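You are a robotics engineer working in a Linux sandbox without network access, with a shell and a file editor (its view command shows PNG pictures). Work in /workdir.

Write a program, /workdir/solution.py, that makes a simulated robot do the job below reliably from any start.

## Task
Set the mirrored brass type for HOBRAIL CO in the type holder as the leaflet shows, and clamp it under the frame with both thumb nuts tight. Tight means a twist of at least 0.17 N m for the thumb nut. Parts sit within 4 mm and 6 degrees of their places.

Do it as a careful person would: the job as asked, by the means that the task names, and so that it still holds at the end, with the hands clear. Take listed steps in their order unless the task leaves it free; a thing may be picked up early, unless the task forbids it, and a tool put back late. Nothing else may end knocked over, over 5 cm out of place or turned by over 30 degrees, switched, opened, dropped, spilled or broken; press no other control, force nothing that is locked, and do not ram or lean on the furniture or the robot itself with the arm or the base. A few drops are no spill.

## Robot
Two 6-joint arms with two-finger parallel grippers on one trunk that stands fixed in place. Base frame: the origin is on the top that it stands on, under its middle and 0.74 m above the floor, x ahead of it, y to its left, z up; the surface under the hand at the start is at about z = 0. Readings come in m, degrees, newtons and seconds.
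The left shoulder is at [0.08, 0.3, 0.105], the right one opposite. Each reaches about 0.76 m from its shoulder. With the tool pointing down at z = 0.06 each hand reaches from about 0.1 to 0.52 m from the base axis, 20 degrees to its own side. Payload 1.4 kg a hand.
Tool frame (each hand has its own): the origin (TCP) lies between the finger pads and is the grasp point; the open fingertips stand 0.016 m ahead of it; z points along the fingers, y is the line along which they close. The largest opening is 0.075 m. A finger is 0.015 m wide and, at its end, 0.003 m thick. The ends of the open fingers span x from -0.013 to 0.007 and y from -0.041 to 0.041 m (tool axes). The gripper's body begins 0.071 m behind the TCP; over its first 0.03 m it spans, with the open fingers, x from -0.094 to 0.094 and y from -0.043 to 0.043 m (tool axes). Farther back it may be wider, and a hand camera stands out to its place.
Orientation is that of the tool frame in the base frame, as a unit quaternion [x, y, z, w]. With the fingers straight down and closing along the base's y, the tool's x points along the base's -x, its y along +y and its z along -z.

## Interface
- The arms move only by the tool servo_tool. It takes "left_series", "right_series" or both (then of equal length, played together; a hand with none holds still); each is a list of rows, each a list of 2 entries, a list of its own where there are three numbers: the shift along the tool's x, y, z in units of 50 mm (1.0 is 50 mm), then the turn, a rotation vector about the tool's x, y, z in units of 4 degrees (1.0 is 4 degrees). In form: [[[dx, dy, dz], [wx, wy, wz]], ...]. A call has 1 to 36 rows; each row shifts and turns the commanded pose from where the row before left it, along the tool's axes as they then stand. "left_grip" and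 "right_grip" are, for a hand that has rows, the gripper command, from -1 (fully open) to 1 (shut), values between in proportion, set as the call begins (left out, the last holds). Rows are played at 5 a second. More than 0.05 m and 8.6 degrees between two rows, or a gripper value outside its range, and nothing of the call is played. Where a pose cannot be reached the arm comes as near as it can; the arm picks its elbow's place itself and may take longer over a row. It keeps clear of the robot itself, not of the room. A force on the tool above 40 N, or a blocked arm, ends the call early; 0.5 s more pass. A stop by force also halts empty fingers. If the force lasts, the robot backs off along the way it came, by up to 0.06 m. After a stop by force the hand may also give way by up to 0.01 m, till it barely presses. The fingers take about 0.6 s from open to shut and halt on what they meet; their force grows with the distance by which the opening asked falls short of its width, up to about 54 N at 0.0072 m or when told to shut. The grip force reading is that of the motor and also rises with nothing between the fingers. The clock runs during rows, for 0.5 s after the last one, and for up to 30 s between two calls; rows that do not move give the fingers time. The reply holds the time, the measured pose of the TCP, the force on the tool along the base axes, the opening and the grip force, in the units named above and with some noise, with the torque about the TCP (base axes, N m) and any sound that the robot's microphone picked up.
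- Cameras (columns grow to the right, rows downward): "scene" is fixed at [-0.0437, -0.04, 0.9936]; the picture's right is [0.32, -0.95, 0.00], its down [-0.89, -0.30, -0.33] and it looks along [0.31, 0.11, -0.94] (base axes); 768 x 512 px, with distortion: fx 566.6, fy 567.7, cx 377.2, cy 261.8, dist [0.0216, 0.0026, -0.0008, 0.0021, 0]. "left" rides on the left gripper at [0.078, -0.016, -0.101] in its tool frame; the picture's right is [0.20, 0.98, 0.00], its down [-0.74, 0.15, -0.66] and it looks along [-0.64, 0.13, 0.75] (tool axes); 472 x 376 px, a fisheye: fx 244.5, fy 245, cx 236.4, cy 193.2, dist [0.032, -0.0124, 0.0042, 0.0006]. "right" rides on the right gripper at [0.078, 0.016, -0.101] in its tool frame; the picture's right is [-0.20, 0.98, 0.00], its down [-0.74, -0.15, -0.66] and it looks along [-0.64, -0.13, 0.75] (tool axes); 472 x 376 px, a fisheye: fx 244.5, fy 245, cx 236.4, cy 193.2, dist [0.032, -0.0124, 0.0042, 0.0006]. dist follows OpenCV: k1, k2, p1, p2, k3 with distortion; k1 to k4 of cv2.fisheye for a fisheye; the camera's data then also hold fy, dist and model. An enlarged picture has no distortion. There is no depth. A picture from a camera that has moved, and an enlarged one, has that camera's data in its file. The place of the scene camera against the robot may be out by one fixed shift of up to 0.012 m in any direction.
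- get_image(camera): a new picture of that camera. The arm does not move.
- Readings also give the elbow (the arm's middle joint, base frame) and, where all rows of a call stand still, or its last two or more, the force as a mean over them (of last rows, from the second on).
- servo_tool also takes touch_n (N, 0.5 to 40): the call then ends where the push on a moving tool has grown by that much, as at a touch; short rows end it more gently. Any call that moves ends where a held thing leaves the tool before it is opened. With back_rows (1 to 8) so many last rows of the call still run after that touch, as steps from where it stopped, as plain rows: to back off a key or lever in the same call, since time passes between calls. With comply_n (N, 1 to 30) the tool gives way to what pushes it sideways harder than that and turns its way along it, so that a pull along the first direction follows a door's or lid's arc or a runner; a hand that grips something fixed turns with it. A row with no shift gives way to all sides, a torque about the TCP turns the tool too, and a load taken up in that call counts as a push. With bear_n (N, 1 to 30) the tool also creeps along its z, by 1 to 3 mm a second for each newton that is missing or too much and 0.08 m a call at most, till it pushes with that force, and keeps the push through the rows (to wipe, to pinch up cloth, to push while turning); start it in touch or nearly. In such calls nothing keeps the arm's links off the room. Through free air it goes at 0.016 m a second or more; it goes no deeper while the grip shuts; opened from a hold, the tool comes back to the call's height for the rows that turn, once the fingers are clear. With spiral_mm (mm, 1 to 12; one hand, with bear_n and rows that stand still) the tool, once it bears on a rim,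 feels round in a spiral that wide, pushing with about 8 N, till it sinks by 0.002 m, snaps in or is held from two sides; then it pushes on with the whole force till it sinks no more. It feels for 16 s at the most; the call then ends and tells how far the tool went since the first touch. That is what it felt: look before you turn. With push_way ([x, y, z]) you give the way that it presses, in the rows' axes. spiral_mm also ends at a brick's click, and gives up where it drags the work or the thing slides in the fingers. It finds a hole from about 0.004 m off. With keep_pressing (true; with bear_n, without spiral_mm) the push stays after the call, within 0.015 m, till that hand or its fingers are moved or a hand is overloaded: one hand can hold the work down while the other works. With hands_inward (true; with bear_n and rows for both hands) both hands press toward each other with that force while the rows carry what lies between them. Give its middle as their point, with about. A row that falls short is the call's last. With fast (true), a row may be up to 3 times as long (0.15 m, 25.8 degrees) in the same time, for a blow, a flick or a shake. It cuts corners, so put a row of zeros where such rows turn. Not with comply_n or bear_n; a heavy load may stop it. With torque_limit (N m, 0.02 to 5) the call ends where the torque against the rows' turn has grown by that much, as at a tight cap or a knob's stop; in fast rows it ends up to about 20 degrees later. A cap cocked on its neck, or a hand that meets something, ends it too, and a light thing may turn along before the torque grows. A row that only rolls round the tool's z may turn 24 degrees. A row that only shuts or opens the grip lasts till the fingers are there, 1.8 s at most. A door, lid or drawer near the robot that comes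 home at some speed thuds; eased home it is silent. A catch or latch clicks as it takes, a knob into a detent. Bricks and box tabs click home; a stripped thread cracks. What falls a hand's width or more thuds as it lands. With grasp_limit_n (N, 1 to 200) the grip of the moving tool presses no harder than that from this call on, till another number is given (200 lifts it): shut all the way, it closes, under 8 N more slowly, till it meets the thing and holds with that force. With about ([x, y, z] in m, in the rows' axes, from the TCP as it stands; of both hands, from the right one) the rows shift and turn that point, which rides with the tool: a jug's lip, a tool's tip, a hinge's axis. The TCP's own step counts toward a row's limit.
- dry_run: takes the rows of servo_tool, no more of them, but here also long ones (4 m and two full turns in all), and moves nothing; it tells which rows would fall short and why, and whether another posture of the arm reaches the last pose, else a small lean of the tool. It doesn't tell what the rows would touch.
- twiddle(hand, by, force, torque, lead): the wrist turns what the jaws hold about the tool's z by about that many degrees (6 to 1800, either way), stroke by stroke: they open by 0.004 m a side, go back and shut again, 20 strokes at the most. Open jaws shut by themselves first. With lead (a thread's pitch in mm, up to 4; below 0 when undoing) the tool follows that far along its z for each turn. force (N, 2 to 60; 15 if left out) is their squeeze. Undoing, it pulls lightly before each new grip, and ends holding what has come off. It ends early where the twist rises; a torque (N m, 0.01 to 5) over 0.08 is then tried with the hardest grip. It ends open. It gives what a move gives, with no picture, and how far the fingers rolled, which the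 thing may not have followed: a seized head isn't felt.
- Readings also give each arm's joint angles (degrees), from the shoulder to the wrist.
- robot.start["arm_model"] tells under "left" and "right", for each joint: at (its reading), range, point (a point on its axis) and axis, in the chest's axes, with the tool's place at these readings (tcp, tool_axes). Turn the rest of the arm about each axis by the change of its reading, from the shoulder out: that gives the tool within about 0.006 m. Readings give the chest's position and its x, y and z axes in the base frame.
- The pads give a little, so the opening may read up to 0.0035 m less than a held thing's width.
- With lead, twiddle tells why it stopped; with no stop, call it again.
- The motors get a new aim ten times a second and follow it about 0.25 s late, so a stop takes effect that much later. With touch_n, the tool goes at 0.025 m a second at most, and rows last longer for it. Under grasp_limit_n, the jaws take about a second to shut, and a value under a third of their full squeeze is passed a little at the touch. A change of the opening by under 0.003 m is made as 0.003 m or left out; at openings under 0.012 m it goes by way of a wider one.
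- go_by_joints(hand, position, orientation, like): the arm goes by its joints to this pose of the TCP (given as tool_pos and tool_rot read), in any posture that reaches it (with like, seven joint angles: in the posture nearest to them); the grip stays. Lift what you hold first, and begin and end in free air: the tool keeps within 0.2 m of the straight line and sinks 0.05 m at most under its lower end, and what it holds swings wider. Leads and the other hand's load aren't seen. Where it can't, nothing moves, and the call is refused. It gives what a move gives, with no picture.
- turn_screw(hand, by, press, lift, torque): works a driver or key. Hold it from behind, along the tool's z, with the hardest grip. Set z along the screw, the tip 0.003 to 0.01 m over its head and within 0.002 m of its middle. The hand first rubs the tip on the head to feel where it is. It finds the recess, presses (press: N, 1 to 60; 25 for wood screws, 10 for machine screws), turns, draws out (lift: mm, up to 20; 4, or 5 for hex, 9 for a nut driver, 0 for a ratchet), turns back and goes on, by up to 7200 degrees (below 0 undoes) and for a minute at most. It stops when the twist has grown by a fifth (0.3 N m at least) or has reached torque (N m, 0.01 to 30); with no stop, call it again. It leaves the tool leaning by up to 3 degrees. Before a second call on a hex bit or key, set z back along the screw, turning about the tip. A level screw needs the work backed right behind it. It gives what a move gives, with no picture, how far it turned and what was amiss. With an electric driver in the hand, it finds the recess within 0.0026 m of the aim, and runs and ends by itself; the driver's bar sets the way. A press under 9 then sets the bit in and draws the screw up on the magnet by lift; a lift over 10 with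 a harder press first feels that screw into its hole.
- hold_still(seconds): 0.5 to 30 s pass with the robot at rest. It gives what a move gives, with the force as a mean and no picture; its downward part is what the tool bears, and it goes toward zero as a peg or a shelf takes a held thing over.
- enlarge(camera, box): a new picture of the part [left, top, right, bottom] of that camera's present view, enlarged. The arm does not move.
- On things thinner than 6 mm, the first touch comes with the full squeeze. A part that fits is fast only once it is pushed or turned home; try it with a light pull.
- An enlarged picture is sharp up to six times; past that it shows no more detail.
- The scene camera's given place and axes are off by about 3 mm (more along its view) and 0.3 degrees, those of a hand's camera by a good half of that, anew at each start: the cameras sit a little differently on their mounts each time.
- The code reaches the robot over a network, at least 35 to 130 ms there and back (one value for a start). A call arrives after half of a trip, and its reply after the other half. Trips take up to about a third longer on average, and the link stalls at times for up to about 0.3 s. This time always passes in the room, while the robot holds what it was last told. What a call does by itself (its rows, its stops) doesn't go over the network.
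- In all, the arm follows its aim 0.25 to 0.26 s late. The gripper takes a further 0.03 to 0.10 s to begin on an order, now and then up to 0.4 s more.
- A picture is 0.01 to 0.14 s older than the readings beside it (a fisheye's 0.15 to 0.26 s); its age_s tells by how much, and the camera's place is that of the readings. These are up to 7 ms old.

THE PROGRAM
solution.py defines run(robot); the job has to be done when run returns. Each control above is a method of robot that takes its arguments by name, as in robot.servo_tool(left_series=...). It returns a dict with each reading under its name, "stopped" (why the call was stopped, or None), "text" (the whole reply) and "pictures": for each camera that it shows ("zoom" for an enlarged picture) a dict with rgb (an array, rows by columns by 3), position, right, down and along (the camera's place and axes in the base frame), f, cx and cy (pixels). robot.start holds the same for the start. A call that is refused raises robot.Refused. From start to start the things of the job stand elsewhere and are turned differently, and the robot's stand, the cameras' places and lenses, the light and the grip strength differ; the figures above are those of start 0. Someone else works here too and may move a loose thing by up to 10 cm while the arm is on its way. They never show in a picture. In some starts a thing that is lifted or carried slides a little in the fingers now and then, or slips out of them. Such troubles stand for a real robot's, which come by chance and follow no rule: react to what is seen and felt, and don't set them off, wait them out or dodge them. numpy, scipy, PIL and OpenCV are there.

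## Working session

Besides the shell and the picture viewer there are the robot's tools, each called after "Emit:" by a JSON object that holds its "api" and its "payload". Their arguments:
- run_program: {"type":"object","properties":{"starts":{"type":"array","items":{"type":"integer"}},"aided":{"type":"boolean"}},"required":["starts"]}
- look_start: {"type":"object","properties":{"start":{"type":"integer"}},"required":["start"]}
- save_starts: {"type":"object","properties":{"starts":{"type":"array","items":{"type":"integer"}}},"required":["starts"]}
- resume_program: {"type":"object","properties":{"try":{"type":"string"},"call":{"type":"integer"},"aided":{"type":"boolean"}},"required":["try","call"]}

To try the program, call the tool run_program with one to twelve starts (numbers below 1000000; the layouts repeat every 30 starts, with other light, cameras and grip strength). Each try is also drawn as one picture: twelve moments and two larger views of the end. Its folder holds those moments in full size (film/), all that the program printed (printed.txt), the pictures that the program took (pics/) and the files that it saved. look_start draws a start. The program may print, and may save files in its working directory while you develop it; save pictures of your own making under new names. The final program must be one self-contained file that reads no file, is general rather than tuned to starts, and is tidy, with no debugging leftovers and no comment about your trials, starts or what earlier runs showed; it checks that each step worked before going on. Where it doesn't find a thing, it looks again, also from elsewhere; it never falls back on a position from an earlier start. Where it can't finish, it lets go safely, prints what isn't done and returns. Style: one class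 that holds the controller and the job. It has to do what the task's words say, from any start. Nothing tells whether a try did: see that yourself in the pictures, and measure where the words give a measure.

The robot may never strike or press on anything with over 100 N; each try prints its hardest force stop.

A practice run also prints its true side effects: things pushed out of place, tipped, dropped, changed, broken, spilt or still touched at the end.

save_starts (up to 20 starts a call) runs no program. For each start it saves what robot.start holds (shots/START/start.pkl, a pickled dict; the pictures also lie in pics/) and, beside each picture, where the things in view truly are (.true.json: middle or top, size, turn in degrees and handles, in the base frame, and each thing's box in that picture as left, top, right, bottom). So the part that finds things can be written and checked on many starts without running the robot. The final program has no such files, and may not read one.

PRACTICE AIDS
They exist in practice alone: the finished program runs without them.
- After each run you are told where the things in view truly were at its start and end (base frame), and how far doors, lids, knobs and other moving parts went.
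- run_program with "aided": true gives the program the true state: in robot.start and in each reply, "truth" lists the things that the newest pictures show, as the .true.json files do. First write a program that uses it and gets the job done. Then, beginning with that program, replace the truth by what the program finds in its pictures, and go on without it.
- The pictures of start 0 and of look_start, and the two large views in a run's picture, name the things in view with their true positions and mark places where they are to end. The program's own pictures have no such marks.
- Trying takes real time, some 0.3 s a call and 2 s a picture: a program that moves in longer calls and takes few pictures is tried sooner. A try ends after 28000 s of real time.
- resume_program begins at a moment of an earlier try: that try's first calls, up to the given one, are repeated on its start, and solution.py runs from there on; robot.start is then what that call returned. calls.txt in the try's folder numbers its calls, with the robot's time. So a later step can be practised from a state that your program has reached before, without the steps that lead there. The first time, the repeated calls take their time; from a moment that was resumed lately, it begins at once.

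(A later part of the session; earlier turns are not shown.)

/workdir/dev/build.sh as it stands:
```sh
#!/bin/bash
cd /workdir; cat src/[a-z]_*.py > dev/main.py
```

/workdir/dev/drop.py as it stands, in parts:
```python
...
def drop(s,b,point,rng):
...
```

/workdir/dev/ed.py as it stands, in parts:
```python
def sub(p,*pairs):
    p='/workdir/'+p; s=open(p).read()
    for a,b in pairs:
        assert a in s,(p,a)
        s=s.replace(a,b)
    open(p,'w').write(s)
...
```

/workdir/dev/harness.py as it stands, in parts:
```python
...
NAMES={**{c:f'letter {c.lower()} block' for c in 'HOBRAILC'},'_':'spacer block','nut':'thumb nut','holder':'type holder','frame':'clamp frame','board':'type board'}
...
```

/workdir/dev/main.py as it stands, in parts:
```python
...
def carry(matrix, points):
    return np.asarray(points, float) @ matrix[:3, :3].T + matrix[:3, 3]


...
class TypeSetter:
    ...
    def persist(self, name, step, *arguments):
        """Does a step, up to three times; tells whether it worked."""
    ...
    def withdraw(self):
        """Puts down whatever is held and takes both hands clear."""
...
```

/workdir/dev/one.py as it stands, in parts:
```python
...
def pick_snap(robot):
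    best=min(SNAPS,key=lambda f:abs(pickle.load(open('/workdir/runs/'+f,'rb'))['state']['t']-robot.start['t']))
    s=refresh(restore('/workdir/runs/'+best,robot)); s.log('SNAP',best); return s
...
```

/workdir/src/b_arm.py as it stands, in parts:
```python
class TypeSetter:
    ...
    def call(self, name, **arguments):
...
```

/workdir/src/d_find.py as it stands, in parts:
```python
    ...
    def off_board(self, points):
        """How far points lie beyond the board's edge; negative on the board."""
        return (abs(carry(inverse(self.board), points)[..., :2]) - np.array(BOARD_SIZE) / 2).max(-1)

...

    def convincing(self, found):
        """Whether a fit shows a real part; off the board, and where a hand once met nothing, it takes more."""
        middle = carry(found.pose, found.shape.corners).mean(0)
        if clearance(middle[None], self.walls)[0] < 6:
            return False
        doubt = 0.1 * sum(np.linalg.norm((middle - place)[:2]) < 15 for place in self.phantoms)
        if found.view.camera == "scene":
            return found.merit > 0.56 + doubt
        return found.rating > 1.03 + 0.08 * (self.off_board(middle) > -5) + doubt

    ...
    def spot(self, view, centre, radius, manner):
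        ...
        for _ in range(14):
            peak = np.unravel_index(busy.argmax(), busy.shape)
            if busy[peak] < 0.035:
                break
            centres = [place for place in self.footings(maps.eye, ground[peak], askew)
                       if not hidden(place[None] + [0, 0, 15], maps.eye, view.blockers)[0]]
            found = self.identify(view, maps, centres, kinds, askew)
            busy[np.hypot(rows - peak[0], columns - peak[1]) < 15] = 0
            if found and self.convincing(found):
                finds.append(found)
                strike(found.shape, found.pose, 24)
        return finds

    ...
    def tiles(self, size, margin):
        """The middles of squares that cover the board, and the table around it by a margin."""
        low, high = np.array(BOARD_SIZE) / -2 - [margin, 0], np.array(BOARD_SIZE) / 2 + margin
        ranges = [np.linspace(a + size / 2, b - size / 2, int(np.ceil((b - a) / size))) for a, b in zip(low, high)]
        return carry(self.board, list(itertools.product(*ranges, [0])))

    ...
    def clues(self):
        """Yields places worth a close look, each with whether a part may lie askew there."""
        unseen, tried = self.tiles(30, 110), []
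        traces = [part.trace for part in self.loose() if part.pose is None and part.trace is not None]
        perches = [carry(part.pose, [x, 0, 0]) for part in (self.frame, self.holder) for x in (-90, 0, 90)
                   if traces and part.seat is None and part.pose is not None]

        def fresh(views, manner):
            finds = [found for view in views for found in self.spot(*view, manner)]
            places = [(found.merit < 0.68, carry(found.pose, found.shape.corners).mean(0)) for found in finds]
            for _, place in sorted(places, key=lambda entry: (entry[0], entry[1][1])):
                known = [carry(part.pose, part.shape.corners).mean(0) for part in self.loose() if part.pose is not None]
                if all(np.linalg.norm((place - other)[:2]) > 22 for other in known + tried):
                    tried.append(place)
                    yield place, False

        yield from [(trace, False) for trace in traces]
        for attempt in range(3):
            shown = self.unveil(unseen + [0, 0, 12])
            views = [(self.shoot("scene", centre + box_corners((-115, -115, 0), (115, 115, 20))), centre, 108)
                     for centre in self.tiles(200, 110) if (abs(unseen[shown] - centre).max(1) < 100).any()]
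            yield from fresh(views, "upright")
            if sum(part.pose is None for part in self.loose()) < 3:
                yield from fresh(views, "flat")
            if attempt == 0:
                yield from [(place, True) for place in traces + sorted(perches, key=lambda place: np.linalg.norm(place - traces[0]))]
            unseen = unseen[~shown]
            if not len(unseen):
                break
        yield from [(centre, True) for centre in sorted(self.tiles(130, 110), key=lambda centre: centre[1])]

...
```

```bash
cd /workdir && cat src/f_job.py src/g_nuts.py src/h_run.py
```

```text
    # ---- Working in the holder ----

    def see_holder(self, hand, margin=10, learn=False, bare=False):
        """A fit of the holder, bare or with what is set in it, through this hand's camera; None if it is not where it was."""
        holder = self.holder
        shape, members = (holder.shape, [holder]) if bare else self.assembly(holder)
        view = self.shoot(hand, self.around(hand, holder, holder.pose, margin))
        if view and self.arms[hand].load is not None and not self.check_load(hand, view):
            return None
        found = view and self.best_fit(view, shape, holder.pose, self.view_spread(view, holder.pose, 1 + learn, 0.3),
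                                       view.blockers + self.obstacles(*members), [self.arms[hand].holder_seen])
        if not found or found.score < 0.42 or found.strain > 7:
            return None
        if learn:
            found.pose = self.absorb(found)
            holder.pose = self.levelled(found.pose, BOARD_TOP)
        self.arms[hand].holder_seen = found.pose
        return found

    def approach(self, hand, goal, margin):
        """Carries the held part to a pose in the holder's frame; tells whether the part and the holder then show."""
        arm = self.arms[hand]
        for _ in range(2):
            self.travel(hand, self.holder.pose @ goal @ arm.grasp, 100 if arm.load.shape.small else 115)
            if not self.check_load(hand):
                return False
            if self.see_holder(hand, margin, learn=arm.load.shape.small):
                return True
            if not self.find_long(self.holder):
                return False
            self.make_way(hand)
        return False

    def held_in(self, hand, frame):
        """The pose of the held part in another pose's frame."""
        return inverse(frame) @ self.tool(hand) @ inverse(self.arms[hand].grasp)

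    def align(self, hand, goal, tolerance, tries=5):
        """Brings the held part to a pose in the holder's frame; returns the holder's pose as last seen."""
        for attempt in range(tries):
            found = self.see_holder(hand)
            if not found:
                return None
            if attempt == tries - 1 or (abs(difference(goal, self.held_in(hand, found.pose))) < tolerance).all():
                return found.pose
            self.move(hand, found.pose @ goal @ self.arms[hand].grasp, step=8)

    def lead(self, hand, holder, *goals, **options):
        """Leads the held part through poses in the holder's frame; returns its pose there as then seen."""
        self.move(hand, *[holder @ goal @ self.arms[hand].grasp for goal in goals], step=2.5, **options)
        found = self.see_holder(hand)
        return self.held_in(hand, found.pose) if found else None

    def line_end(self):
        """Where the set line ends, and where it would end without gaps."""
        done = [block for block in self.blocks if block.seat is not None]
        packed = sum(block.shape.width for block in done) - SLOT_SIZE[0] / 2
        return max(packed, done[-1].seat[0, 3] + done[-1].shape.width / 2) if done else packed, packed

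    @staticmethod
    def in_slot(x, y=0.0, z=SLOT_FLOOR, roll=0.0, pitch=0.0):
        """A block's pose in the holder's frame."""
        return pose([x, y, z], rotation([roll, pitch, 0]) @ rotation([0, 0, 180]))

    def tip_in(self, hand, start, entry, side):
        """Tips the held block into the slot, one edge first; returns the holder's pose if the block got in."""
        at, rim, roll, offset, pitch = self.in_slot, HOLDER_SIZE[2], 12 * side, 3 * side, 2 * (entry != start)
        holder = self.align(hand, at(start, offset, 29, roll), [2.5, 1.3, 2, 2, 2, 1])
        if holder is None:
            return None
        low = rim - 1.5
        now = self.lead(hand, holder, at(entry, offset, 28.5, roll, pitch), at(entry, offset, low, roll, pitch))
        while now is not None and now[2, 3] > rim - 0.3 and low > rim - 6:
            low -= 2
            now = self.lead(hand, holder, at(entry, offset, low, roll, pitch), onward=True)
        across = at(entry, -9 * side, low - 1, roll, pitch)
        now = self.lead(hand, holder, across, across, at(entry, -8 * side, low - 6, roll * 0.8, pitch),
                        at(entry, -3 * side, low - 9, 0, 2), at(entry, 0, low - 12, 0, 2), onward=True)
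        if now is not None and now[2, 3] > rim - 4 and abs(now[1, 3]) < 1.5:
            shake = [at(start + x, y, low - 15, 0, 2) for x, y in ((0, 4), (2, 0), (0, -4), (-2, 0), (0, 0))]
            now = self.lead(hand, holder, *shake, onward=True)
        if now is not None and now[2, 3] < rim - 3 and abs(now[1, 3]) < 1.8:
            return holder
        self.move(hand, holder @ at(start, 0, 38) @ self.arms[hand].grasp, step=5, onward=True)
        return None

    def set_block(self, hand, block, attempt):
        """Puts the held block in the slot and slides it against the line."""
        arm, half, at = self.arms[hand], block.shape.width / 2, self.in_slot
        end, packed = self.line_end()
        home, tight = packed + half, SLOT_SIZE[0] / 2 - end - 2 * half < 14
        start = end + half + (5 if tight else 8)

        def ease(side):
            return min(7, self.solve(hand, self.holder.pose @ at(home, 0, HOLDER_SIZE[2], 12 * side) @ arm.grasp)[1])

        side = max((1, -1) if attempt % 2 else (-1, 1), key=ease)
        if not self.approach(hand, at(start, 3 * side, 60, 12 * side), 60):
            return False
        if not 11 < carry(arm.grasp, TIP)[2] < 21 or arm.grasp[2, 2] > -0.75:
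            return False
        self.move(hand, self.holder.pose @ at(start, 3 * side, 44, 12 * side) @ arm.grasp, step=8)
        if self.align(hand, at(start, 3 * side, 43, 12 * side), [2.5, 2.5, 4, 2, 2, 1.5]) is None:
            return False
        holder = self.tip_in(hand, start, home - 5 if tight else start, side)
        if holder is None:
            return False
        height, before = SLOT_FLOOR + 4.5, np.inf
        for push in (8, 12, 16, 20):
            now = self.lead(hand, holder, at(home - push, 0, height, 0, 3), onward=True)
            if now is None or now[0, 3] < home + 1.3 or now[0, 3] > before - 0.5:
                break
            height, before = height + np.clip(SLOT_FLOOR + 4.5 - now[2, 3], -3, 2), now[0, 3]
        now = self.lead(hand, holder, *[at(home - push - 3, 0, SLOT_FLOOR - depth, 0, 3) for depth in (5, 1)], onward=True)
        if now is None or now[2, 3] > SLOT_FLOOR + 7.5 or abs(now[1, 3]) > 1.8 or now[0, 3] > end + half + 10:
            self.move(hand, holder @ at(start, 0, 45) @ arm.grasp, step=5, onward=True)
            return False
        block.seat = at(end + half)
        self.release(hand, HEAD_DEPTH)
        return True

    def measure_line(self, hand):
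        """Measures how the set blocks stand, as far as they show from where the hand is; tells whether the newest does."""
        seen = self.see_holder(hand, 130, learn=True, bare=True) or self.see_holder(hand, 130, learn=True)
        if not seen:
            return False
        line, view = [block for block in self.blocks if block.seat is not None], seen.view
        widths = np.array([block.shape.width + 0.04 for block in line])
        homes = np.cumsum(widths) - widths / 2 + 0.2 - SLOT_SIZE[0] / 2
        slacks, shows = [], False
        for block, home in zip(line, homes):
            slack, occluders = block.seat[0, 3] - home, view.blockers + self.obstacles(*line)
            occluders += [planes for other in line if other is not block for planes in placed(other.shape.solids, seen.pose @ other.seat)]
            guesses = [seen.pose @ self.in_slot(home + offset) for offset in np.arange(0, slack + (14 if block is line[-1] else 3), 3.5)]
            fits = [self.fit(view, block.shape, guess, spread_along(guess, [2, 0.6, 0.2, 0.2, 0.2, 1.5]), occluders) for guess in guesses]
            found = max((found for found in fits if found and found.share > 0.25), key=self.judge, default=None)
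            shows = found is not None and self.judge(found) > 0.55
            if shows:
                where = inverse(seen.pose) @ found.pose
                slack, block.seat = where[0, 3] - home, pose([*where[:2, 3], SLOT_FLOOR], [0, 0, heading(where[:3, 0])])
            slacks.append(slack)
        # No block stands farther from its place than the one after it, and hairline gaps are none.
        gaps = np.diff(np.minimum.accumulate(slacks[::-1])[::-1].clip(0), prepend=0)
        for block, x in zip(line, homes + np.cumsum(gaps * (gaps > 1.3))):
            block.seat[0, 3] = x
        return shows

    def check_line(self, hand, newest):
        """Looks, from elsewhere if need be, whether the newest block stands in the line."""
        self.shift(hand, [0, 0, 40], **{hand + "_grip": -1})
        for _ in range(3):
            if self.measure_line(hand):
                return True
            views = list(self.vantages(hand, self.whereabouts(newest)[:3, 3], (125,), 12))
            if views:
                self.travel(hand, views[self.random.integers(len(views))], 120)
        self.lose(newest, self.whereabouts(newest)[:3, 3])
        newest.seat = None
        return False

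    def set_frame(self, hand):
        """Lowers the held frame over the studs and the type, feeling again wherever it sits on them."""
        arm, seat = self.arms[hand], HOLDER_SIZE[2]

        def at(z, offset=(0, 0)):
            return pose([*offset, z])

        if not self.approach(hand, at(62), 10) or self.align(hand, at(48), [2, 2, 3, 1, 1, 0.6]) is None:
            return False
        for attempt in range(12):
            offset = self.random.normal(0, 0.8, 2) * (attempt > 3)
            holder = self.align(hand, at(40.5, offset), [0.7, 0.6, 1.5, 1, 0.6, 0.25], 6)
            now = holder if holder is None else self.lead(hand, holder, at(31, offset))
            if now is None:
                return False
            if now[2, 3] < STUD_TOP - 2.5:
                now = self.lead(hand, holder, at(seat - 4, offset), onward=True)
                if now is not None and now[2, 3] < seat + 6.5:
                    self.frame.seat = at(seat)
                    self.release(hand, FRAME_SIZE[1])
                    return True
            self.move(hand, holder @ at(42, offset) @ arm.grasp, step=4, onward=True)
            self.check_load(hand)
        return False

    # ---- The nuts ----

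    def swing(self, hand, centre):
        """The widest run of falling yaws of a nut at centre through which the hand can turn it."""
        runs, last = [], None
        for yaw in np.arange(720, 0, -7.5):
            target = self.holder.pose @ pose(centre, [0, 0, yaw]) @ self.arms[hand].grasp
            joints = self.solve(hand, target)[0] if self.feasible(hand, target, 40, 8) else None
            if joints is not None:
                if last is None or abs(joints - last).max() > 40:
                    runs.append([])
                runs[-1].append(yaw)
            last = joints
        return max(runs, key=len, default=[])

    def twist(self, hand, holder, centre, yaws, **options):
        """Turns the hand about a nut's axis from the first yaw through the others; returns how far it got."""
        arm, before = self.arms[hand], self.joints(hand)
        first, *targets = [holder @ pose(centre, [0, 0, yaw]) @ arm.grasp for yaw in yaws]
        arm.aim = self.forward(hand, self.closest(hand, first, 2.5))[0]
        self.move(hand, *targets, onward=True, **options)
        return abs((self.joints(hand) - before) @ self.forward(hand, before)[1][5])

    def start_nut(self, hand, nut, x):
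        """Sets the held nut on a stud and gives it a first turn; tells whether it then holds against a light pull."""
        yaws = self.swing(hand, [x, 0, STUD_TOP])
        for attempt in range(5 if len(yaws) > 6 else 0):
            centre = np.r_[self.random.normal([x, 0], 0.8 * (attempt > 1)), STUD_TOP + 4]
            goal = pose(centre, [0, 0, yaws[0]])
            if not self.approach(hand, pose([0, 0, 20]) @ goal, 40):
                return False
            holder = self.align(hand, pose([0, 0, 8]) @ goal, [2, 2, 3, 1, 1, 8])
            holder = holder if holder is None else self.align(hand, goal, [0.7, 0.7, 1.3, 1, 1, 8], 7)
            if holder is None:
                return False
            self.play(hand, [STILL] * 8, bear_n=3)
            nut.turned = self.twist(hand, holder, centre, yaws, bear_n=3)
            before = self.tool(hand)[2, 3]
            self.shift(hand, [0, 0, 10], step=3)
            if self.tool(hand)[2, 3] - before < 2.5 and self.opening(hand) > 6:
                self.shift(hand, [0, 0, -7], step=3)
                return True
        return False

    def regain(self, hand):
        """Lifts the hand and finds the holder anew."""
        self.shift(hand, [0, 0, 50], step=10)
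        if self.look_at(hand, self.holder, 5, 3) is not None:
            self.holder.pose = self.levelled(self.holder.pose, BOARD_TOP)
            return True
        found = self.find_long(self.holder)
        self.make_way(hand)
        return found

    def tighten(self, hand, nut, x):
        """Runs a started nut down stroke by stroke, then twists it until it has twice withstood the torque."""
        arm, snug, held, torque, faults = self.arms[hand], False, 0, 0.28, 0
        on_nut, arm.load, arm.grasp = arm.load is nut, None, nut.shape.grasps[0].pose
        for _ in range(50):
            nut.seat = pose([x, 0, max(FRAME_TOP, STUD_TOP - 0.5 - nut.turned / 360 * PITCH)])
            centre = nut.seat[:3, 3] + [0, 0, 1]
            self.grip(hand, nut.shape.width + 16)
            yaws = self.swing(hand, centre)
            if not yaws or faults > 6:
                return False
            stroke = [self.holder.pose @ pose(centre, [0, 0, yaw]) @ arm.grasp for yaw in yaws]
            here = int(np.argmin(abs(wrapped(np.array(yaws) - heading(self.held_in(hand, self.holder.pose)[:3, 0])))))
            first = min(here, len(yaws) // 3) if snug else 0
            if on_nut:
                self.move(hand, *stroke[first:here + 1][::-1])
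            else:
                first = self.random.integers(len(yaws) // 2 + 1)
                self.travel(hand, pose([0, 0, 25]) @ stroke[first])
                self.align(hand, pose(centre + [0, 0, 20], [0, 0, yaws[first]]), [2, 2, 3, 2, 2, 10])
            holder = self.align(hand, pose(centre, [0, 0, yaws[first]]), [2, 2, 1.6, 2, 2, 10])
            on_nut = holder is not None
            if not on_nut:
                faults += 1 if self.regain(hand) else 4
            elif snug:
                reply = self.call("twiddle", hand=hand, by=60, force=60, torque=torque)
                held = held + 1 if "torque" in (reply["stopped"] or "") else 0
                if held == 2:
                    return True
                torque = max(0.21, torque - 0.02 * (held == 0))
            else:
                self.grip(hand, 0, grasp_limit_n=40)
                if self.opening(hand) < 9:
                    self.lose(nut, self.whereabouts(nut)[:3, 3])
                    nut.seat, nut.hand = None, None
                    return False
                if abs(self.opening(hand) + 1 - nut.shape.width) < 2.5:
                    nut.turned += self.twist(hand, holder, centre, yaws[first:], torque_limit=0.12)
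                    snug = nut.turned > (1700 if self.state["stopped"] else 2600)
        return False

    # ---- The job ----

    def prepare(self):
        """Finds the board, the holder and the frame, calibrates both arms on them and finds the small parts."""
        if not self.find_board():
            return False
        self.walls = self.surroundings()
        if not self.find_long(self.holder) or not self.find_long(self.frame):
            return False
        self.frame_home = self.frame.pose
        self.rests = [carry(self.frame.pose, box_corners((x - 12, -37, -self.frame.raised), (x + 12, 37, 0.1))) for x in (-80, 80)]
        self.calibrate()
        self.search(*self.loose())
        self.draw_holder()
        return True

    def draw_holder(self):
        """Moves the holder a little way out if it stands too close to an arm's base to work in."""
        holder, obstacles = self.holder, self.obstacles(self.holder) + [solid(rest) for rest in self.rests]
        rim = np.vstack([np.linspace(*edge, 25) for edge in outline(rectangle(*HOLDER_SIZE[:2], 5))])

        def cramp(where):
            return max(0, 165 - self.reaches(carry(where, [[x, 0, 0] for x in np.linspace(-STUD_X, STUD_X, 9)])).min())

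        if cramp(holder.pose) < 15:
            return
        steps = [np.array([x, y, 0, 0, 0, yaw]) for x in range(0, 36, 5) for y in range(-30, 31, 10) for yaw in range(-18, 19, 3)]
        steps = [step for step in steps if np.hypot(*step[:2]) <= 35 and clearance(carry(nudged(holder.pose, step), rim), obstacles).min() > 14]
        steps.sort(key=lambda step: cramp(nudged(holder.pose, step)) + 0.1 * np.linalg.norm(step))
        here = self.holds(holder, holder.pose)
        for goal in [nudged(holder.pose, step) for step in steps[:10]]:
            there = self.holds(holder, goal)
            shared = [key for key in here if key in there]
            if shared and cramp(goal) < cramp(holder.pose) - 10:
                hand, number = min(shared, key=lambda key: here[key] + there[key])
                if self.pick(hand, holder, holder.shape.grasps[number], lift=18):
                    for height in (8, 5, -3):
                        self.move(hand, pose([0, 0, height]) @ goal @ self.arms[hand].grasp, step=4)
                    holder.pose = goal
                self.release(hand, holder.shape.width + 5)
                if self.look_at(hand, holder, 5, 3) is None:
                    self.find_long(holder)
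                return

    def choose(self, part, place):
        """Of like loose parts, lets this one be the one that lies nearest to a place."""
        twins = [other for other in self.loose() if other.shape is part.shape]
        ranked = sorted(twins, key=lambda other: np.inf if other.pose is None else np.linalg.norm(other.pose[:3, 3] - place))
        for other, whereabouts in zip(twins, [(other.pose, other.trace, other.askew) for other in ranked]):
            other.pose, other.trace, other.askew = whereabouts

    def add_block(self, block):
        self.choose(block, carry(self.holder.pose, [self.line_end()[0] - 100, 0, 0]))
        for attempt in range(6):
            hand = self.fetch(block, self.in_slot(self.line_end()[0] + block.shape.width / 2 + 2, 0, SLOT_FLOOR + 4))
            if hand is None:
                return False
            if not (self.set_block(hand, block, attempt) or self.opening(hand) > 6 and self.set_block(hand, block, attempt + 1)):
                self.give_up(hand, block)
            elif self.check_line(hand, block):
                return True
        return False

    def add_frame(self):
        for _ in range(3):
            hand = self.fetch(self.frame, pose([0, 0, HOLDER_SIZE[2] + 4]))
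            if hand is None:
                return False
            if self.set_frame(hand):
                return True
            self.give_up(hand, self.frame)
        return False

    def add_nut(self, nut, x):
        for _ in range(3):
            if nut.hand is None:
                self.choose(nut, carry(self.holder.pose, [3 * x, 0, 0]))
                hand = self.fetch(nut, pose([x, 0, STUD_TOP]))
                if hand is None:
                    return False
                if not self.start_nut(hand, nut, x):
                    self.give_up(hand, nut)
                    continue
                nut.hand = hand
            hand = nut.hand
            self.make_way(hand)
            tight = self.tighten(hand, nut, x)
            self.release(hand, nut.shape.width + 6)
            return tight
        return False

    def recover(self):
        """Frees the hands, and looks afresh at all that is not yet set."""
        self.withdraw()
        if self.frame_home is not None:
            for part in (self.holder, self.frame):
                if part.seat is None:
                    self.find_long(part)
            self.calibrate()
            for part in self.loose():
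                if part.pose is not None:
                    self.lose(part)

    def persist(self, name, step, *arguments):
        """Does a step, up to three times; tells whether it worked."""
        for again in range(3):
            try:
                if again:
                    self.recover()
                if step(*arguments):
                    return True
            except Exception as error:
                print(f"Trouble with the {name}: {error!r}")
        return False

    def work(self):
        """Does the steps in their order; returns the names of those that are not done."""
        steps = [("search for the parts", self.prepare)]
        steps += [("spacer" if block.shape.name == "_" else "letter " + block.shape.name, self.add_block, block) for block in self.blocks]
        steps += [("frame", self.add_frame)]
        nuts = [(side + " nut", self.add_nut, nut, x) for side, nut, x in zip(("right", "left"), self.nuts, (-STUD_X, STUD_X))]
        for number, step in enumerate(steps):
            if not self.persist(*step):
                return [name for name, *_ in steps[number:] + nuts]
        return [step[0] for step in nuts if not self.persist(*step)]

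    def withdraw(self):
        """Puts down whatever is held and takes both hands clear."""
        for hand, arm in self.arms.items():
            if arm.load is not None:
                self.give_up(hand, arm.load)
        for hand in sorted(HANDS, key=lambda hand: abs(self.tool(hand)[1, 3])):
            self.park(hand)


def run(robot):
    setter = TypeSetter(robot)
    undone = setter.work()
    setter.withdraw()
    print("Not done: " + ", ".join(undone) if undone else "The type is set and clamped.")
```

```bash
cd /workdir && cat dev/harness.py dev/one.py dev/full.py dev/t_perch.py dev/issues.sh; ls runs | tail -20; df -h /workdir | tail -1
```

```text
import sys,time,pickle,os; sys.path.insert(0,'/workdir/dev')
from main import *
import main
from PIL import Image
np.set_printoptions(precision=2,suppress=True,linewidth=170)
def overlay(s,found,name,rgb=None):
    v=found.view; im=(np.exp(v.image)-25).clip(0,255); im=(255*(im/255)**.7).astype(np.uint8)
    u,ok=s.project(v,carry(found.pose,found.shape.points[found.shown]))
    for x,y in u[ok]: im[int(round(y)),int(round(x))]=(255,0,0); im[int(round(y)),int(round(x))+1]=(255,0,0)
    cv2.putText(im,f'{found.shape.name} {found.score:.2f} sh{found.share:.2f} st{found.strain:.1f}',(4,14),0,.45,(0,255,0),1)
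    if name: Image.fromarray(im).save(name+'.jpg',quality=88)
    return im
NAMES={**{c:f'letter {c.lower()} block' for c in 'HOBRAILC'},'_':'spacer block','nut':'thumb nut','holder':'type holder','frame':'clamp frame','board':'type board'}
class Dev(TypeSetter):
    def __init__(s,robot):
        s.truth=s.truth0=robot.start.get('truth'); s.n=0; s.calls=0; s.lf=open('dbg.txt','w'); s.t0=time.time()
        super().__init__(robot)
    def log(s,*a): print(f'[{s.calls} t={s.state["t"]:.0f}]',*a,file=s.lf,flush=True)
    def call(s,name,**k):
        r=super().call(name,**k); s.calls+=1
        if r.get('stopped'): s.log('STOP',name,r['stopped'][:200])
        if 'out of reach' in r.get('text',''): s.log('REACH',[l for l in r['text'].split('\n') if 'out of reach' in l][0][-110:])
        if r.get('truth'): s.truth=r['truth']
        if name=='twiddle': s.log('NUT twiddle',k['torque'],[l for l in r['text'].split('\n') if 'rolled' in l or 'strokes' in l],tn(s))
        s.last=r
        return r
    def true(s,name,where):
        c=[t for t in s.truth or [] if t['name']==NAMES[name]]
        if not c: return ''
        t=min(c,key=lambda t:np.linalg.norm(np.array(t['centre'][:2])*1000-where[:2,3]))
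        return f"err {where[:2,3]-np.array(t['centre'][:2])*1000} yaw {(heading(where[:3,0])-t['yaw']+90)%180-90:.1f} tz {t['centre'][2]} tilt {t.get('tilt')}"
    def show(s,tag,f):
        s.n+=1
        if f is None: s.log(s.n,tag,None); return
        overlay(s,f,f'v{s.n:03d}')
        v=f.view; pickle.dump(dict(png=cv2.imencode('.jpg',(np.exp(v.image)-24.5).clip(0,255).astype(np.uint8),[1,97])[1],view={k:x for k,x in vars(v).items() if k not in('image','device')},fit={k:x for k,x in vars(f).items() if k!='view'},truth=s.truth,tag=tag,state={k:x for k,x in s.state.items() if k not in('truth','text','pictures','arm_model')}),open(f'v{s.n:03d}.pkl','wb'))
        s.log(s.n,tag,f.view.camera,f.shape.name,f'sc {f.score:.2f} sh {f.share:.2f} st {f.strain:.1f}',difference(f.pose,f.guess).round(1),s.true(f.shape.name,f.pose) if f.shape.name in NAMES else '')
    def locate(s,view,part,*a,**k):
        f=super().locate(view,part,*a,**k); s.show('locate',f); return f
    def check_load(s,hand,view=None):
        keep,g0=s.keep,s.arms[hand].grasp; s.keep=view is None; ok=super().check_load(hand,view); s.keep=keep
        if view is not None:
            if g0 is not s.arms[hand].grasp: s.log('SLID',difference(inverse(s.arms[hand].grasp),inverse(g0)).round(1))
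            return ok
        g=inverse(s.arms[hand].grasp); s.log('   load',ok,'w',round(s.opening(hand),1),'F',s.state[hand+'_finger_force'],'in tool',g[:3,3],turn_of(g@inverse(pose(turn=np.round(g[:3,:3])))) if abs(g[2,2])>.9 else '')
        return ok
    keep=False
    def twist(s,*a,**k):
        r=super().twist(*a,**k); s.log('  twist',round(r),k,tn(s)); return r
    def start_nut(s,*a):
        r=super().start_nut(*a); s.log('NUT start',r,tn(s)); return r
    def true_rel(s,name,where):
        H=[t for t in s.truth or [] if 'holder' in t['name']]; c=[t for t in s.truth or [] if t['name']==NAMES[name]]
        if not H or not c: return ''
        t=min(c,key=lambda t:np.linalg.norm(np.array(t['centre'][:2])*1000-where[:2,3]))
        Hp=pose([*np.array(H[0]['centre'][:2])*1000,12],[0,0,H[0]['yaw']%180]); p=carry(inverse(Hp),np.array(t['centre'])*1000)
        return f"TRUE {p-[0,0,t['size'][2]*0+{'_':11.6,'nut':7.5,'frame':4}.get(name,12.5)]} tilt {t.get('tilt')}"
    def note(s,h,H,tag):
        if H is None: s.log('  ',tag,'no holder'); return
        B=s.held_in(h,H); t=turn_of(B@pose(turn=[0,0,180*(B[0,0]<0)]))
        s.log('  ',tag,'at',B[:3,3].round(1),t.round(1),'F',s.state[h+'_force'],s.true_rel(s.arms[h].load.shape.name,H@B))
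    def see_holder(s,h,*a,**k):
        s.keep=True; r=super().see_holder(h,*a,**k); s.keep=False
        if s.arms[h].load is not None: s.note(h,r and r.pose,'')
        return r
    def fit(s,*a,**k):
        f=super().fit(*a,**k); s.nfit=getattr(s,'nfit',0)+1
        if s.keep: s.show('fit',f)
        return f
    def best_fit(s,*a,**k):
        keep,s.keep,s.nfit=s.keep,False,0; f=super().best_fit(*a,**k); s.keep=keep
        if keep: s.show(f'fit x{s.nfit}',f)
        return f
    def plan(s,part,seat):
        t=time.time(); r=super().plan(part,seat)
        s.log('PLAN',part.shape.name,part.pose[:3,3].round(),r and (r.hand,r.grasp.axis,r.grasp.pose[:3,2].round(2),r.stop if r.stop is None else (r.stop[:3,3].round(),r.stop[2,:3].round(1))),f'{time.time()-t:.1f}s'); return r
    def search(s,*parts):
        t=time.time(); s.log('SEARCH',[p.shape.name for p in parts]); r=super().search(*parts)
        s.log('SEARCHED',r,f'{time.time()-t:.0f}s',[(p.shape.name,None if p.pose is None else (*p.pose[:2,3].round().astype(int).tolist(),round(p.pose[2,2]))) for p in s.loose()]); return r
    def spot(s,view,*a):
        s.nv=getattr(s,'nv',0)+1
        if view is not None and s.nv<400 and view.camera!='scene': s.snapshot(f'spot{s.nv:03d}.pkl',sv=Record(**{**vars(view),'image':view.image.astype(np.float16)}),sa=a)
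        r=super().spot(view,*a)
        if r: s.log('  spot',s.nv,view.camera,[(f.shape.name,f.pose[:2,3].round().astype(int).tolist(),round(f.pose[2,2]),round(float(f.rating),2)) for f in r],a[-1])
        return r
    def give_up(s,h,part,*a):
        s.log('GIVEUP',h,part.shape.name,'w',round(s.opening(h),1)); return super().give_up(h,part,*a)
    def draw_out(s,p):
        r=super().draw_out(p); s.log('RAKE drawn out',r); return r
    def set_block(s,h,b,a):
        r=super().set_block(h,b,a); s.log('SET',b.shape.name,h,r); return r
    def measure_line(s,h):
        ok=super().measure_line(h); r=[b for b in s.blocks if b.seat is not None]; x=-87.2; o=[]
        for b in s.blocks:
            w=b.shape.width
            if any(b is q for q in r):
                t=s.true_rel(b.shape.name,s.holder.pose@b.seat)
                o.append(f'{b.shape.name} {b.seat[0,3]-x-w/2:.1f},{b.seat[1,3]:.1f}'+(f'({float(t[6:].split()[0].rstrip("]"))-x-w/2:.1f})' if t and t[6]!=' ' else f'({float(t[6:].split()[0])-x-w/2:.1f})' if t else ''))
            x+=w
        s.log('LINE',ok,' '.join(o)); return ok
    def calibrate_mount(s,h):
        s.keep=True; r=super().calibrate_mount(h); s.keep=False; s.log('mount',h,r,s.arms[h].mount_error); return r
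    def add_block(s,b):
        s.snapshot(f'snap{s.calls}.pkl'); return super().add_block(b)
    def add_frame(s):
        s.snapshot(f'snap{s.calls}.pkl'); r=super().add_frame(); s.log('FRAME',r); return r
    def add_nut(s,*a):
        s.snapshot(f'snap{s.calls}.pkl'); r=super().add_nut(*a); s.log('NUT',r,tn(s)); return r
    def draw_holder(s):
        s.snapshot(f'snap{s.calls}.pkl'); a=s.holder.pose; super().draw_holder(); s.log('DRAW',difference(s.holder.pose,a))
    def recover(s):
        s.log('RECOVER'); return super().recover()
    def regain(s,h):
        r=super().regain(h); s.log('REGAIN',bool(r)); return r
    def inspect(s,c,a):
        s.log('  inspect',c.round(),a); return super().inspect(c,a)
    def find_long(s,p):
        r=super().find_long(p); s.log('LONG',p.shape.name,r,r and p.pose[:3,3].round()); return r
    def snapshot(s,name,**k):
        d={a:b for a,b in s.__dict__.items() if a not in('robot','lf','last')}; d['state']={a:b for a,b in s.state.items() if a!='pictures'}; d.update(k); pickle.dump(d,open(name,'wb'))
def restore(name,robot=None):
    s=Dev.__new__(Dev); s.__dict__.update(pickle.load(open(name,'rb'))); s.lf=open('dbg.txt','w') if robot else sys.stdout
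    if robot: s.robot=robot; s.state=robot.start if 't' in robot.start else s.state
    return s
def from_truth(s):
    off=s.holder.pose[:2,3]-np.array([t for t in s.truth if 'holder' in t['name']][0]['centre'][:2])*1000
    pool=list(s.truth0)
    for p in s.blocks+s.nuts:
        c=[t for t in pool if t['name']==NAMES[p.shape.name]]
        if c: pool.remove(c[0]); p.pose=pose([*(np.array(c[0]['centre'][:2])*1000+off),12],[0,0,c[0]['yaw']])
def refresh(s):
    """Gives an old snapshot the present shapes."""
    s.shapes={l:block_shape(l) for l in WIDTHS}; s.shapes.update(nut=nut_shape(),holder=holder_shape(),frame=frame_shape())
    for p in s.parts:
        p.shape=s.shapes[p.shape.name]
        for k,v in vars(s.make_part('nut')).items():
            if not hasattr(p,k): setattr(p,k,v)
    for a in s.arms.values():
        a.holder_seen=getattr(a,'holder_seen',None); a.misses=getattr(a,'misses',[])
        a.twists=np.zeros((6,4,4)); a.twists[:,:3,:3],a.twists[:,:3,3]=np.cross(np.eye(3),a.axes[:,None]),np.cross(a.points,a.axes)
    s.walls=s.surroundings(); s.phantoms=getattr(s,'phantoms',[])
    for h,a in s.arms.items(): a.haven=getattr(a,'haven',s.parking(h,0))
    return s
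def tn(s,name='nut'):
    H=[t for t in s.truth if 'holder' in t['name']]
    if not H: return 'no holder'
    Hp=pose([*np.array(H[0]['centre'][:2])*1000,12],[0,0,H[0]['yaw']%180])
    return [(carry(inverse(Hp),np.array(t['centre'])*1000-[0,0,7.5]).round(1).tolist(),t['yaw'],t['tilt']) for t in s.truth if t['name']==NAMES[name] and t['centre'][2]>.03]
def brief(s,h):
    t=s.last.get('text','').split('\n')
    return [l[:400] for l in t if not any(l.startswith(k) for k in('left_','right_','chest','t:'))],s.state[h+'_force'],s.state[h+'_wrist_torque'],s.joints(h),s.opening(h)
def _rake(s,p):
    s.log('RAKE',p.shape.name,p.pose[:3,3].round()); r=TypeSetter.rake(s,p); s.log('RAKE done',r); return r
Dev.rake=_rake
import sys,glob; sys.path.insert(0,'/workdir/dev')
from harness import *
SNAPS=[l.strip() for l in open('/workdir/dev/snaps.txt') if l.strip()]
def pick_snap(robot):
    best=min(SNAPS,key=lambda f:abs(pickle.load(open('/workdir/runs/'+f,'rb'))['state']['t']-robot.start['t']))
    s=refresh(restore('/workdir/runs/'+best,robot)); s.log('SNAP',best); return s
def run(robot):
    s=pick_snap(robot)
    todo=[b for b in s.blocks if b.seat is None]
    if todo: print(s.add_block(todo[0]))
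    elif s.frame.seat is None: print(s.add_frame())
    else: print([s.add_nut(n,x) for n,x in zip(s.nuts,(-STUD_X,STUD_X)) if n.seat is None])
import sys; sys.path.insert(0,'/workdir/dev')
from harness import *
def run(robot):
    s=Dev(robot); t=time.time()
    undone=s.work(); s.withdraw(); s.log('END',undone,f'{time.time()-t:.0f}s'); print(undone)
import sys,glob; sys.path.insert(0,'/workdir/dev')
from harness import *
import multiprocessing as mp
def job(f):
    s=refresh(restore(f)); v=s.sv; v.image=v.image.astype(np.float32); centre,radius,_=s.sa; out=[]
    T=[t for t in s.truth if ('block' in t['name'] or 'nut' in t['name'])]
    H=[t for t in s.truth if 'frame' in t['name']] or None
    off=np.r_[s.frame.pose[:2,3]-np.array(H[0]['centre'][:2])*1000,0] if H else np.zeros(3)
    loose=s.loose()
    for name in sorted({p.shape.name for p in loose}):
        mine=[np.array(t['centre'])*1000+off for t in T if t['name']==NAMES[name]]; tl=[t['tilt'] for t in T if t['name']==NAMES[name]]
        vis=[abs(c-centre)[:2].max()<70 and not(name=='O' and abs(c[2]-36)<1.5) and s.project(v,c)[1] and not hidden(c[None],v.pose[:3,3],v.blockers)[0] for c in mine]
        if not any(vis) and name not in '_L': continue
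        # all other parts are known
        for p in loose:
            c=[np.array(t['centre'])*1000+off for t in T if t['name']==NAMES[p.shape.name] and not(p.shape.name=='O' and abs(t['centre'][2]-.036)<.0015)]
            k=[q for q in loose if q.shape is p.shape].index(p) if 0 else sum(1 for q in loose[:[id(x) for x in loose].index(id(p))] if q.shape is p.shape)
            p.pose=None if p.shape.name==name else pose(c[k]-p.shape.corners.mean(0)) if k<len(c) else pose([0,-900,0]); p.trace=centre
        R=[]
        def ident(*a):
            r=TypeSetter.identify(s,*a)
            if r:
                m=carry(r.pose,r.shape.corners).mean(0); d=[np.linalg.norm(m-c) for c in mine]+[999]; i=int(np.argmin(d))
                R.append((d[i],float(r.rating),float(r.merit),np.degrees(np.arccos(r.pose[2,2])),tl[i] if i<len(tl) else None,(m-mine[i]).round() if i<len(tl) else None,r))
            return r
        s.identify=ident; t=time.time(); TypeSetter.spot(s,v,centre,radius,'askew')
        good=sorted([r for r in R if r[0]<14],key=lambda r:-r[1]); bad=sorted([r for r in R if r[0]>=14],key=lambda r:-r[1])
        g=' '.join(f'{r[1]:.2f}/{r[2]:.2f} tilt {r[3]:.0f}({r[4]}) {r[5]}' for r in good[:sum(vis)]) or ('MISS' if any(vis) else '-')
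        out.append(f"{f[17:-4]} {name} {g} | bad {'%.2f/%.2f'%bad[0][1:3] if bad else ''} {time.time()-t:.0f}s")
        for tag,r in (('g',good[:1]),('b',bad[:1])):
            if r: overlay(s,r[0][6],f'/tmp/p_{f[23:25]}_{f[-6:-4]}{name}{tag}')
    return out
if __name__=='__main__':
    with mp.Pool(2) as p:
        for o in p.map(job,sorted(glob.glob('/workdir/runs/04[12]*/perch*.pkl'))[::int(sys.argv[1])],1):
            for l in o: print(l.replace('_start','').replace('perch',''))
#!/bin/bash
# only the unusual events of each run
for d in "$@"; do echo "== $d $(grep -E 'END' $d/dbg.txt | cut -c1-100) $(tail -3 $d/printed.txt | grep -iE 'error|Traceback' )"; grep -E "RECOVER|REGAIN|SLID|LINE False|RAKE|GIVEUP|SET .* False|STOP|REACH|FRAME False|NUT (start )?False|LONG .* False|SEARCHED False|PLAN.* None [0-9]|load False" $d/dbg.txt | grep -vE "STOP twiddle|torque grew|the twist|load False w 0|SET .* False.*XX" | sed -E 's/array\(//g; s/ +/ /g; s/\.([], ])/\1/g' | cut -c1-${W:-130} | head -${N:-14}; done
036_start7
036_start8
037_start8
037_start9
038_start1
038_start10
038_start11
038_start8
039_start10
039_start12
039_start13
039_start8
040_start15
040_start16
040_start17
040_start18
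040_start19
040_start2
041_start18
042_start13
/dev/vda        252G   14G   68G  17% /
```

```bash
cd /workdir && export OMP_NUM_THREADS=1 && time python3 dev/t_perch.py 1 2>&1 | cut -c1-130
```

```text
18/01 L - | bad 0.85/0.63 4s
18/01 O 1.35/0.95 tilt 47(48) [-4.  2.  2.] | bad 0.33/0.03 3s
18/01 _ - | bad 1.03/0.69 2s
18/02 L - | bad 1.00/0.77 6s
18/02 O 1.26/0.88 tilt 47(48) [-4.  2.  2.] | bad 0.81/0.53 5s
18/02 _ - | bad 1.14/0.81 3s
18/03 A 1.27/0.87 tilt 45(47) [-3. -1. -0.] | bad 0.39/0.12 4s
18/03 L - | bad 0.74/0.48 1s
18/03 O 1.25/0.89 tilt 46(48) [-4. -1.  2.] | bad 0.53/0.38 2s
18/03 _ - | bad 0.99/0.68 1s
18/03 nut 1.33/1.00 tilt 33(33) [-2.  1.  4.] | bad 0.93/0.66 1s
18/04 A 1.23/0.85 tilt 46(47) [-2.  2. -1.] | bad  1s
18/04 L - | bad 0.62/0.34 3s
18/04 O 1.32/0.96 tilt 47(48) [-4.  2.  2.] | bad 0.47/0.31 3s
18/04 _ - | bad 1.08/0.77 2s
18/04 nut 1.15/0.84 tilt 28(33) [-2.  2.  3.] | bad 0.83/0.63 1s
18/05 L - | bad 1.05/0.81 6s
18/05 _ 1.17/0.86 tilt 7(0) [-1.  1. -3.] | bad 1.12/0.81 5s
18/05 nut 1.36/1.04 tilt 23(33) [-3.  2.  3.] | bad 1.14/0.99 2s
18/06 L - | bad 0.81/0.55 4s
18/06 _ 1.24/0.89 tilt 1(0) [-2.  1. -2.] | bad 1.16/0.82 3s
18/06 nut 1.22/0.93 tilt 34(33) [-2.  3.  6.] | bad 0.92/0.70 2s
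18/07 C 1.37/0.97 tilt 90(90) [10. -2. -2.] | bad 1.05/0.86 9s
18/07 L - | bad 1.07/0.84 7s
18/07 _ - | bad 1.06/0.73 7s
18/08 C 1.34/0.93 tilt 91(90) [ 8. -3. -2.] | bad 0.91/0.74 8s
18/08 L - | bad 1.06/0.88 5s
18/08 _ - | bad 1.19/0.82 4s
18/09 L 1.29/0.90 tilt 90(90) [ 3.  4. -2.] | bad 1.12/0.97 4s
18/09 _ - | bad 0.98/0.78 3s
18/09 nut MISS | bad 1.05/0.91 1s
18/10 L 1.09/0.78 tilt 74(90) [ 7. -1. -9.] | bad 1.06/0.90 4s
18/10 _ - | bad 1.05/0.80 2s
18/10 nut 1.18/0.92 tilt 3(0) [-1.  3.  8.] | bad 1.01/0.80 1s
18/11 L 1.15/0.82 tilt 91(90) [ 2. -1. -2.] | bad 0.53/0.26 7s
18/11 _ - | bad 1.11/0.81 2s
18/12 L 1.18/0.85 tilt 91(90) [ 2. -2. -2.] | bad 0.49/0.18 8s
18/12 _ - | bad 1.13/0.82 2s
13/01 I 1.29/0.96 tilt 2(0) [ 3.  4. -1.] | bad 1.17/0.86 3s
13/01 L - | bad 1.05/0.73 3s
13/01 _ - | bad 1.16/0.82 2s
13/01 nut 1.14/0.85 tilt 1(0) [-0.  2.  5.] | bad 0.91/0.73 2s
13/02 I 1.22/0.91 tilt 5(0) [ 1.  2. -0.] | bad 0.97/0.70 2s
13/02 L - | bad 1.02/0.70 3s
13/02 _ - | bad 1.05/0.72 2s
13/02 nut 1.28/0.95 tilt 2(0) [-1.  2.  4.] | bad 1.10/0.83 1s
13/03 C 1.33/0.91 tilt 1(0) [0. 3. 3.] | bad 1.04/0.73 4s
13/03 L - | bad 0.96/0.70 3s
13/03 _ 1.36/0.93 tilt 45(45) [-0.  2. -3.] | bad 1.15/0.84 2s
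13/03 nut 1.17/0.83 tilt 7(0) [ 3.  5. 11.] | bad 0.98/0.74 1s
13/04 C 1.38/1.00 tilt 3(0) [-0.  2.  5.] | bad 1.01/0.70 4s
13/04 L - | bad 0.98/0.62 3s
13/04 _ 1.28/0.91 tilt 45(45) [-1.  1. -3.] | bad 1.04/0.75 1s
13/04 nut 1.22/0.92 tilt 3(0) [0. 2. 3.] | bad 1.03/0.76 1s
13/05 C 1.09/0.76 tilt 13(0) [ 8. -4. -3.] | bad 0.72/0.47 4s
13/05 L - | bad 1.03/0.70 3s
13/05 _ - | bad 1.08/0.79 2s
13/05 nut 1.13/0.84 tilt 2(0) [-2.  3.  4.] | bad 0.88/0.58 1s
13/06 C 1.33/0.96 tilt 2(0) [0. 0. 5.] | bad 1.19/0.83 2s
13/06 L - | bad 1.06/0.75 2s
13/06 _ - | bad 1.09/0.76 1s
13/06 nut 1.38/1.01 tilt 5(0) [-1.  2.  3.] | bad 0.97/0.77 1s
13/07 A 1.10/0.79 tilt 103(90) [ 8.  4. -9.] | bad 1.04/0.87 7s
13/07 L - | bad 1.12/0.82 6s
13/07 _ - | bad 1.04/0.64 4s
13/08 A 1.30/0.90 tilt 90(90) [ 3. -4. -2.] | bad 0.89/0.73 15s
13/08 L - | bad 1.08/0.85 10s
13/08 _ - | bad 1.05/0.81 5s
13/09 L - | bad 1.05/0.74 10s
13/09 O 1.21/0.87 tilt 94(90) [ 3.  0. -0.] | bad 1.05/0.77 7s
13/09 _ - | bad 1.11/0.81 7s
13/10 L - | bad 1.11/0.80 9s
13/10 O 1.17/0.82 tilt 88(90) [5. 0. 3.] | bad 0.96/0.86 6s
13/10 _ - | bad 1.07/0.76 4s
13/11 L - | bad 0.57/0.23 4s
13/11 O 1.08/0.75 tilt 91(90) [ 4.  1. -3.] | bad 0.91/0.60 5s
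13/11 _ - | bad 1.22/0.82 3s
13/12 L - | bad 1.06/0.62 7s
13/12 O MISS | bad 0.87/0.64 7s
13/12 _ - | bad 1.19/0.86 4s
real	2m49.153s
user	5m15.648s
sys	0m0.870s
```

```bash
cd /workdir && cat dev/ed.py && python3 - <<'E'
import sys; sys.path.insert(0,'dev')
from ed import *
sub('src/d_find.py',
('''    def convincing(self, found):
        """Whether a fit shows a real part; off the board, and where a hand once met nothing, it takes more."""''',
'''    def convincing(self, found, askew):
        """Whether a fit shows a real part; askew, off the board and where a hand once met nothing, it takes more."""'''),
('''        return found.rating > 1.03 + 0.08 * (self.off_board(middle) > -5) + doubt''',
'''        return found.rating > (1.19 if askew else 1.03 if self.off_board(middle) < -5 else 1.11) + doubt'''),
('if found and self.convincing(found):','if found and self.convincing(found, askew):'),
('''            if attempt == 0:
                yield from [(place, True) for place in traces + sorted(perches, key=lambda place: np.linalg.norm(place - traces[0]))]
            unseen = unseen[~shown]
            if not len(unseen):
                break
        yield from [(centre, True) for centre in sorted(self.tiles(130, 110), key=lambda centre: centre[1])]''',
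'''            if attempt == 0:
                yield from [(place, True) for place in traces + perches]
            unseen = unseen[~shown]
            if not len(unseen):
                break
        yield from [(place, True) for place in perches + sorted(self.tiles(130, 110), key=lambda centre: centre[1])]'''),
('''                   if traces and part.seat is None and part.pose is not None]
''','''                   if traces and part.seat is None and part.pose is not None]
        perches.sort(key=lambda place: np.linalg.norm(place - traces[0]))
'''))
E
dev/build.sh
cat > dev/drop2.py <<'E'
import sys,glob; sys.path.insert(0,'/workdir/dev')
from one import *
from drop import drop
def run(robot):
    s=pick_snap(robot); rng=np.random.default_rng(int(robot.start['t'])+int(open('/workdir/dev/seed.txt').read()))
    todo=[b for b in s.blocks if b.seat is None]
    for b in todo[:4]:
        p=s.frame; x=rng.uniform(-110,110)
        drop(s,b,carry(p.pose,[x,rng.uniform(-10,10),0]),rng)
        s.call('get_image',camera='scene')
        print('dropped',b.shape.name,[(t['centre'],t['tilt']) for t in s.truth if t['name']==NAMES[b.shape.name]])
        t=s.state['t']; r=s.persist('x',s.add_block,b); print(r,round(s.state['t']-t))
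        if not r: break
    s.withdraw()
E
echo 1 > dev/seed.txt; cp dev/drop2.py solution.py
```

```text
def sub(p,*pairs):
    p='/workdir/'+p; s=open(p).read()
    for a,b in pairs:
        assert a in s,(p,a)
        s=s.replace(a,b)
    open(p,'w').write(s)
def method(p,name,new):
    """replace a whole method/function by name"""
    import re
    p='/workdir/'+p; s=open(p).read()
    m=re.search(r'^((    )?(@staticmethod\n    )?def '+name+r'\()',s,re.M); assert m,name
    ind='    ' if m.group(2) else ''
    e=re.search(r'\n\n+(?='+ind+r'(def |@|# ----|class ))',s[m.end():])
    end=m.end()+e.start() if e else len(s.rstrip('\n'))
    s=s[:m.start()]+new.strip('\n')+s[end:] if new.strip() else s[:m.start()]+s[end:].lstrip('\n')
    open(p,'w').write(s)
```

Emit:
{"api": "resume_program", "payload": {"try": "040_start18", "call": 253, "aided": true}}

```text
start 18: the program ran to its end; ended at 1318 s after 544 calls; force stops 0; side effects: none; picture: runs/043_start18/film.png
truly, at the start (base frame, m): type holder middle [0.236, 0.117, 0.03], turned 90.0 degrees; letter h block middle [0.325, -0.237, 0.024], turned -13.0 degrees; letter o block middle [0.316, 0.438, 0.024], turned 35.0 degrees; letter b block middle [0.465, -0.207, 0.024], turned 84.0 degrees; letter r block middle [0.366, 0.399, 0.024], turned 83.0 degrees; letter a block middle [0.22, 0.333, 0.024], turned -79.0 degrees; letter i block middle [0.316, -0.124, 0.024], turned -169.0 degrees; letter l block middle [0.33, 0.189, 0.024], turned 38.0 degrees; spacer block middle [0.29, 0.335, 0.024], turned -90.0 degrees; letter c block middle [0.191, -0.168, 0.024], turned 178.0 degrees; letter o block middle [0.477, 0.218, 0.024], turned 8.0 degrees; clamp frame middle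 [0.38, 0.09, 0.024], turned -90.0 degrees; thumb nut middle [0.406, 0.246, 0.02], turned -80.0 degrees; thumb nut middle [0.436, 0.093, 0.02], turned -27.0 degrees; type board middle [0.345, 0.09, 0.01], turned -90.0 degrees; blue t-shirt middle [0.282, -0.519, 0.032], its own corners (two of the hem, then the upper outer ends) [[0.361, -0.515, 0.001], [0.289, -0.523, 0.001], [0.233, -0.421, 0.001], [0.337, -0.596, 0.001]], the middle of its top edge [0.198, -0.497, 0.005], 20% lying open
truly, at the end (base frame, m): type holder middle [0.236, 0.117, 0.03], turned 90.0 degrees; letter h block middle [0.236, 0.039, 0.036], turned 90.0 degrees; letter o block middle [0.316, 0.438, 0.024], turned 35.0 degrees; letter b block middle [0.236, 0.076, 0.036], turned -90.0 degrees; letter r block middle [0.236, 0.092, 0.036], turned -90.0 degrees; letter a block middle [0.236, 0.112, 0.036], turned -90.0 degrees; letter i block middle [0.236, 0.129, 0.036], turned -90.0 degrees; letter l block middle [0.236, 0.142, 0.036], turned -90.0 degrees; spacer block middle [0.236, 0.158, 0.036], turned 91.0 degrees; letter c block middle [0.191, -0.168, 0.024], turned 178.0 degrees; letter o block middle [0.236, 0.058, 0.036], turned -90.0 degrees; clamp frame middle [0.379, 0.09, 0.024], turned -89.0 degrees; thumb nut middle [0.262, 0.404, 0.02], turned -80.0 degrees; thumb nut middle [0.354, 0.359, 0.02], turned -26.0 degrees; blue t-shirt middle [0.282, -0.519, 0.032], its own corners (two of the hem, then the upper outer ends) [[0.361, -0.515, 0.001], [0.289, -0.523, 0.001], [0.233, -0.421, 0.001], [0.337, -0.596, 0.001]], the middle of its top edge [0.198, -0.497, 0.005], 20% lying open
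dropped A [([0.381, 0.129, 0.04], 0)]
True 93
dropped I [([0.386, 0.16, 0.033], 68)]
True 367
dropped L [([0.377, 0.103, 0.033], 51)]
True 134
dropped _ [([0.332, 0.159, 0.024], 180)]
True 216
```

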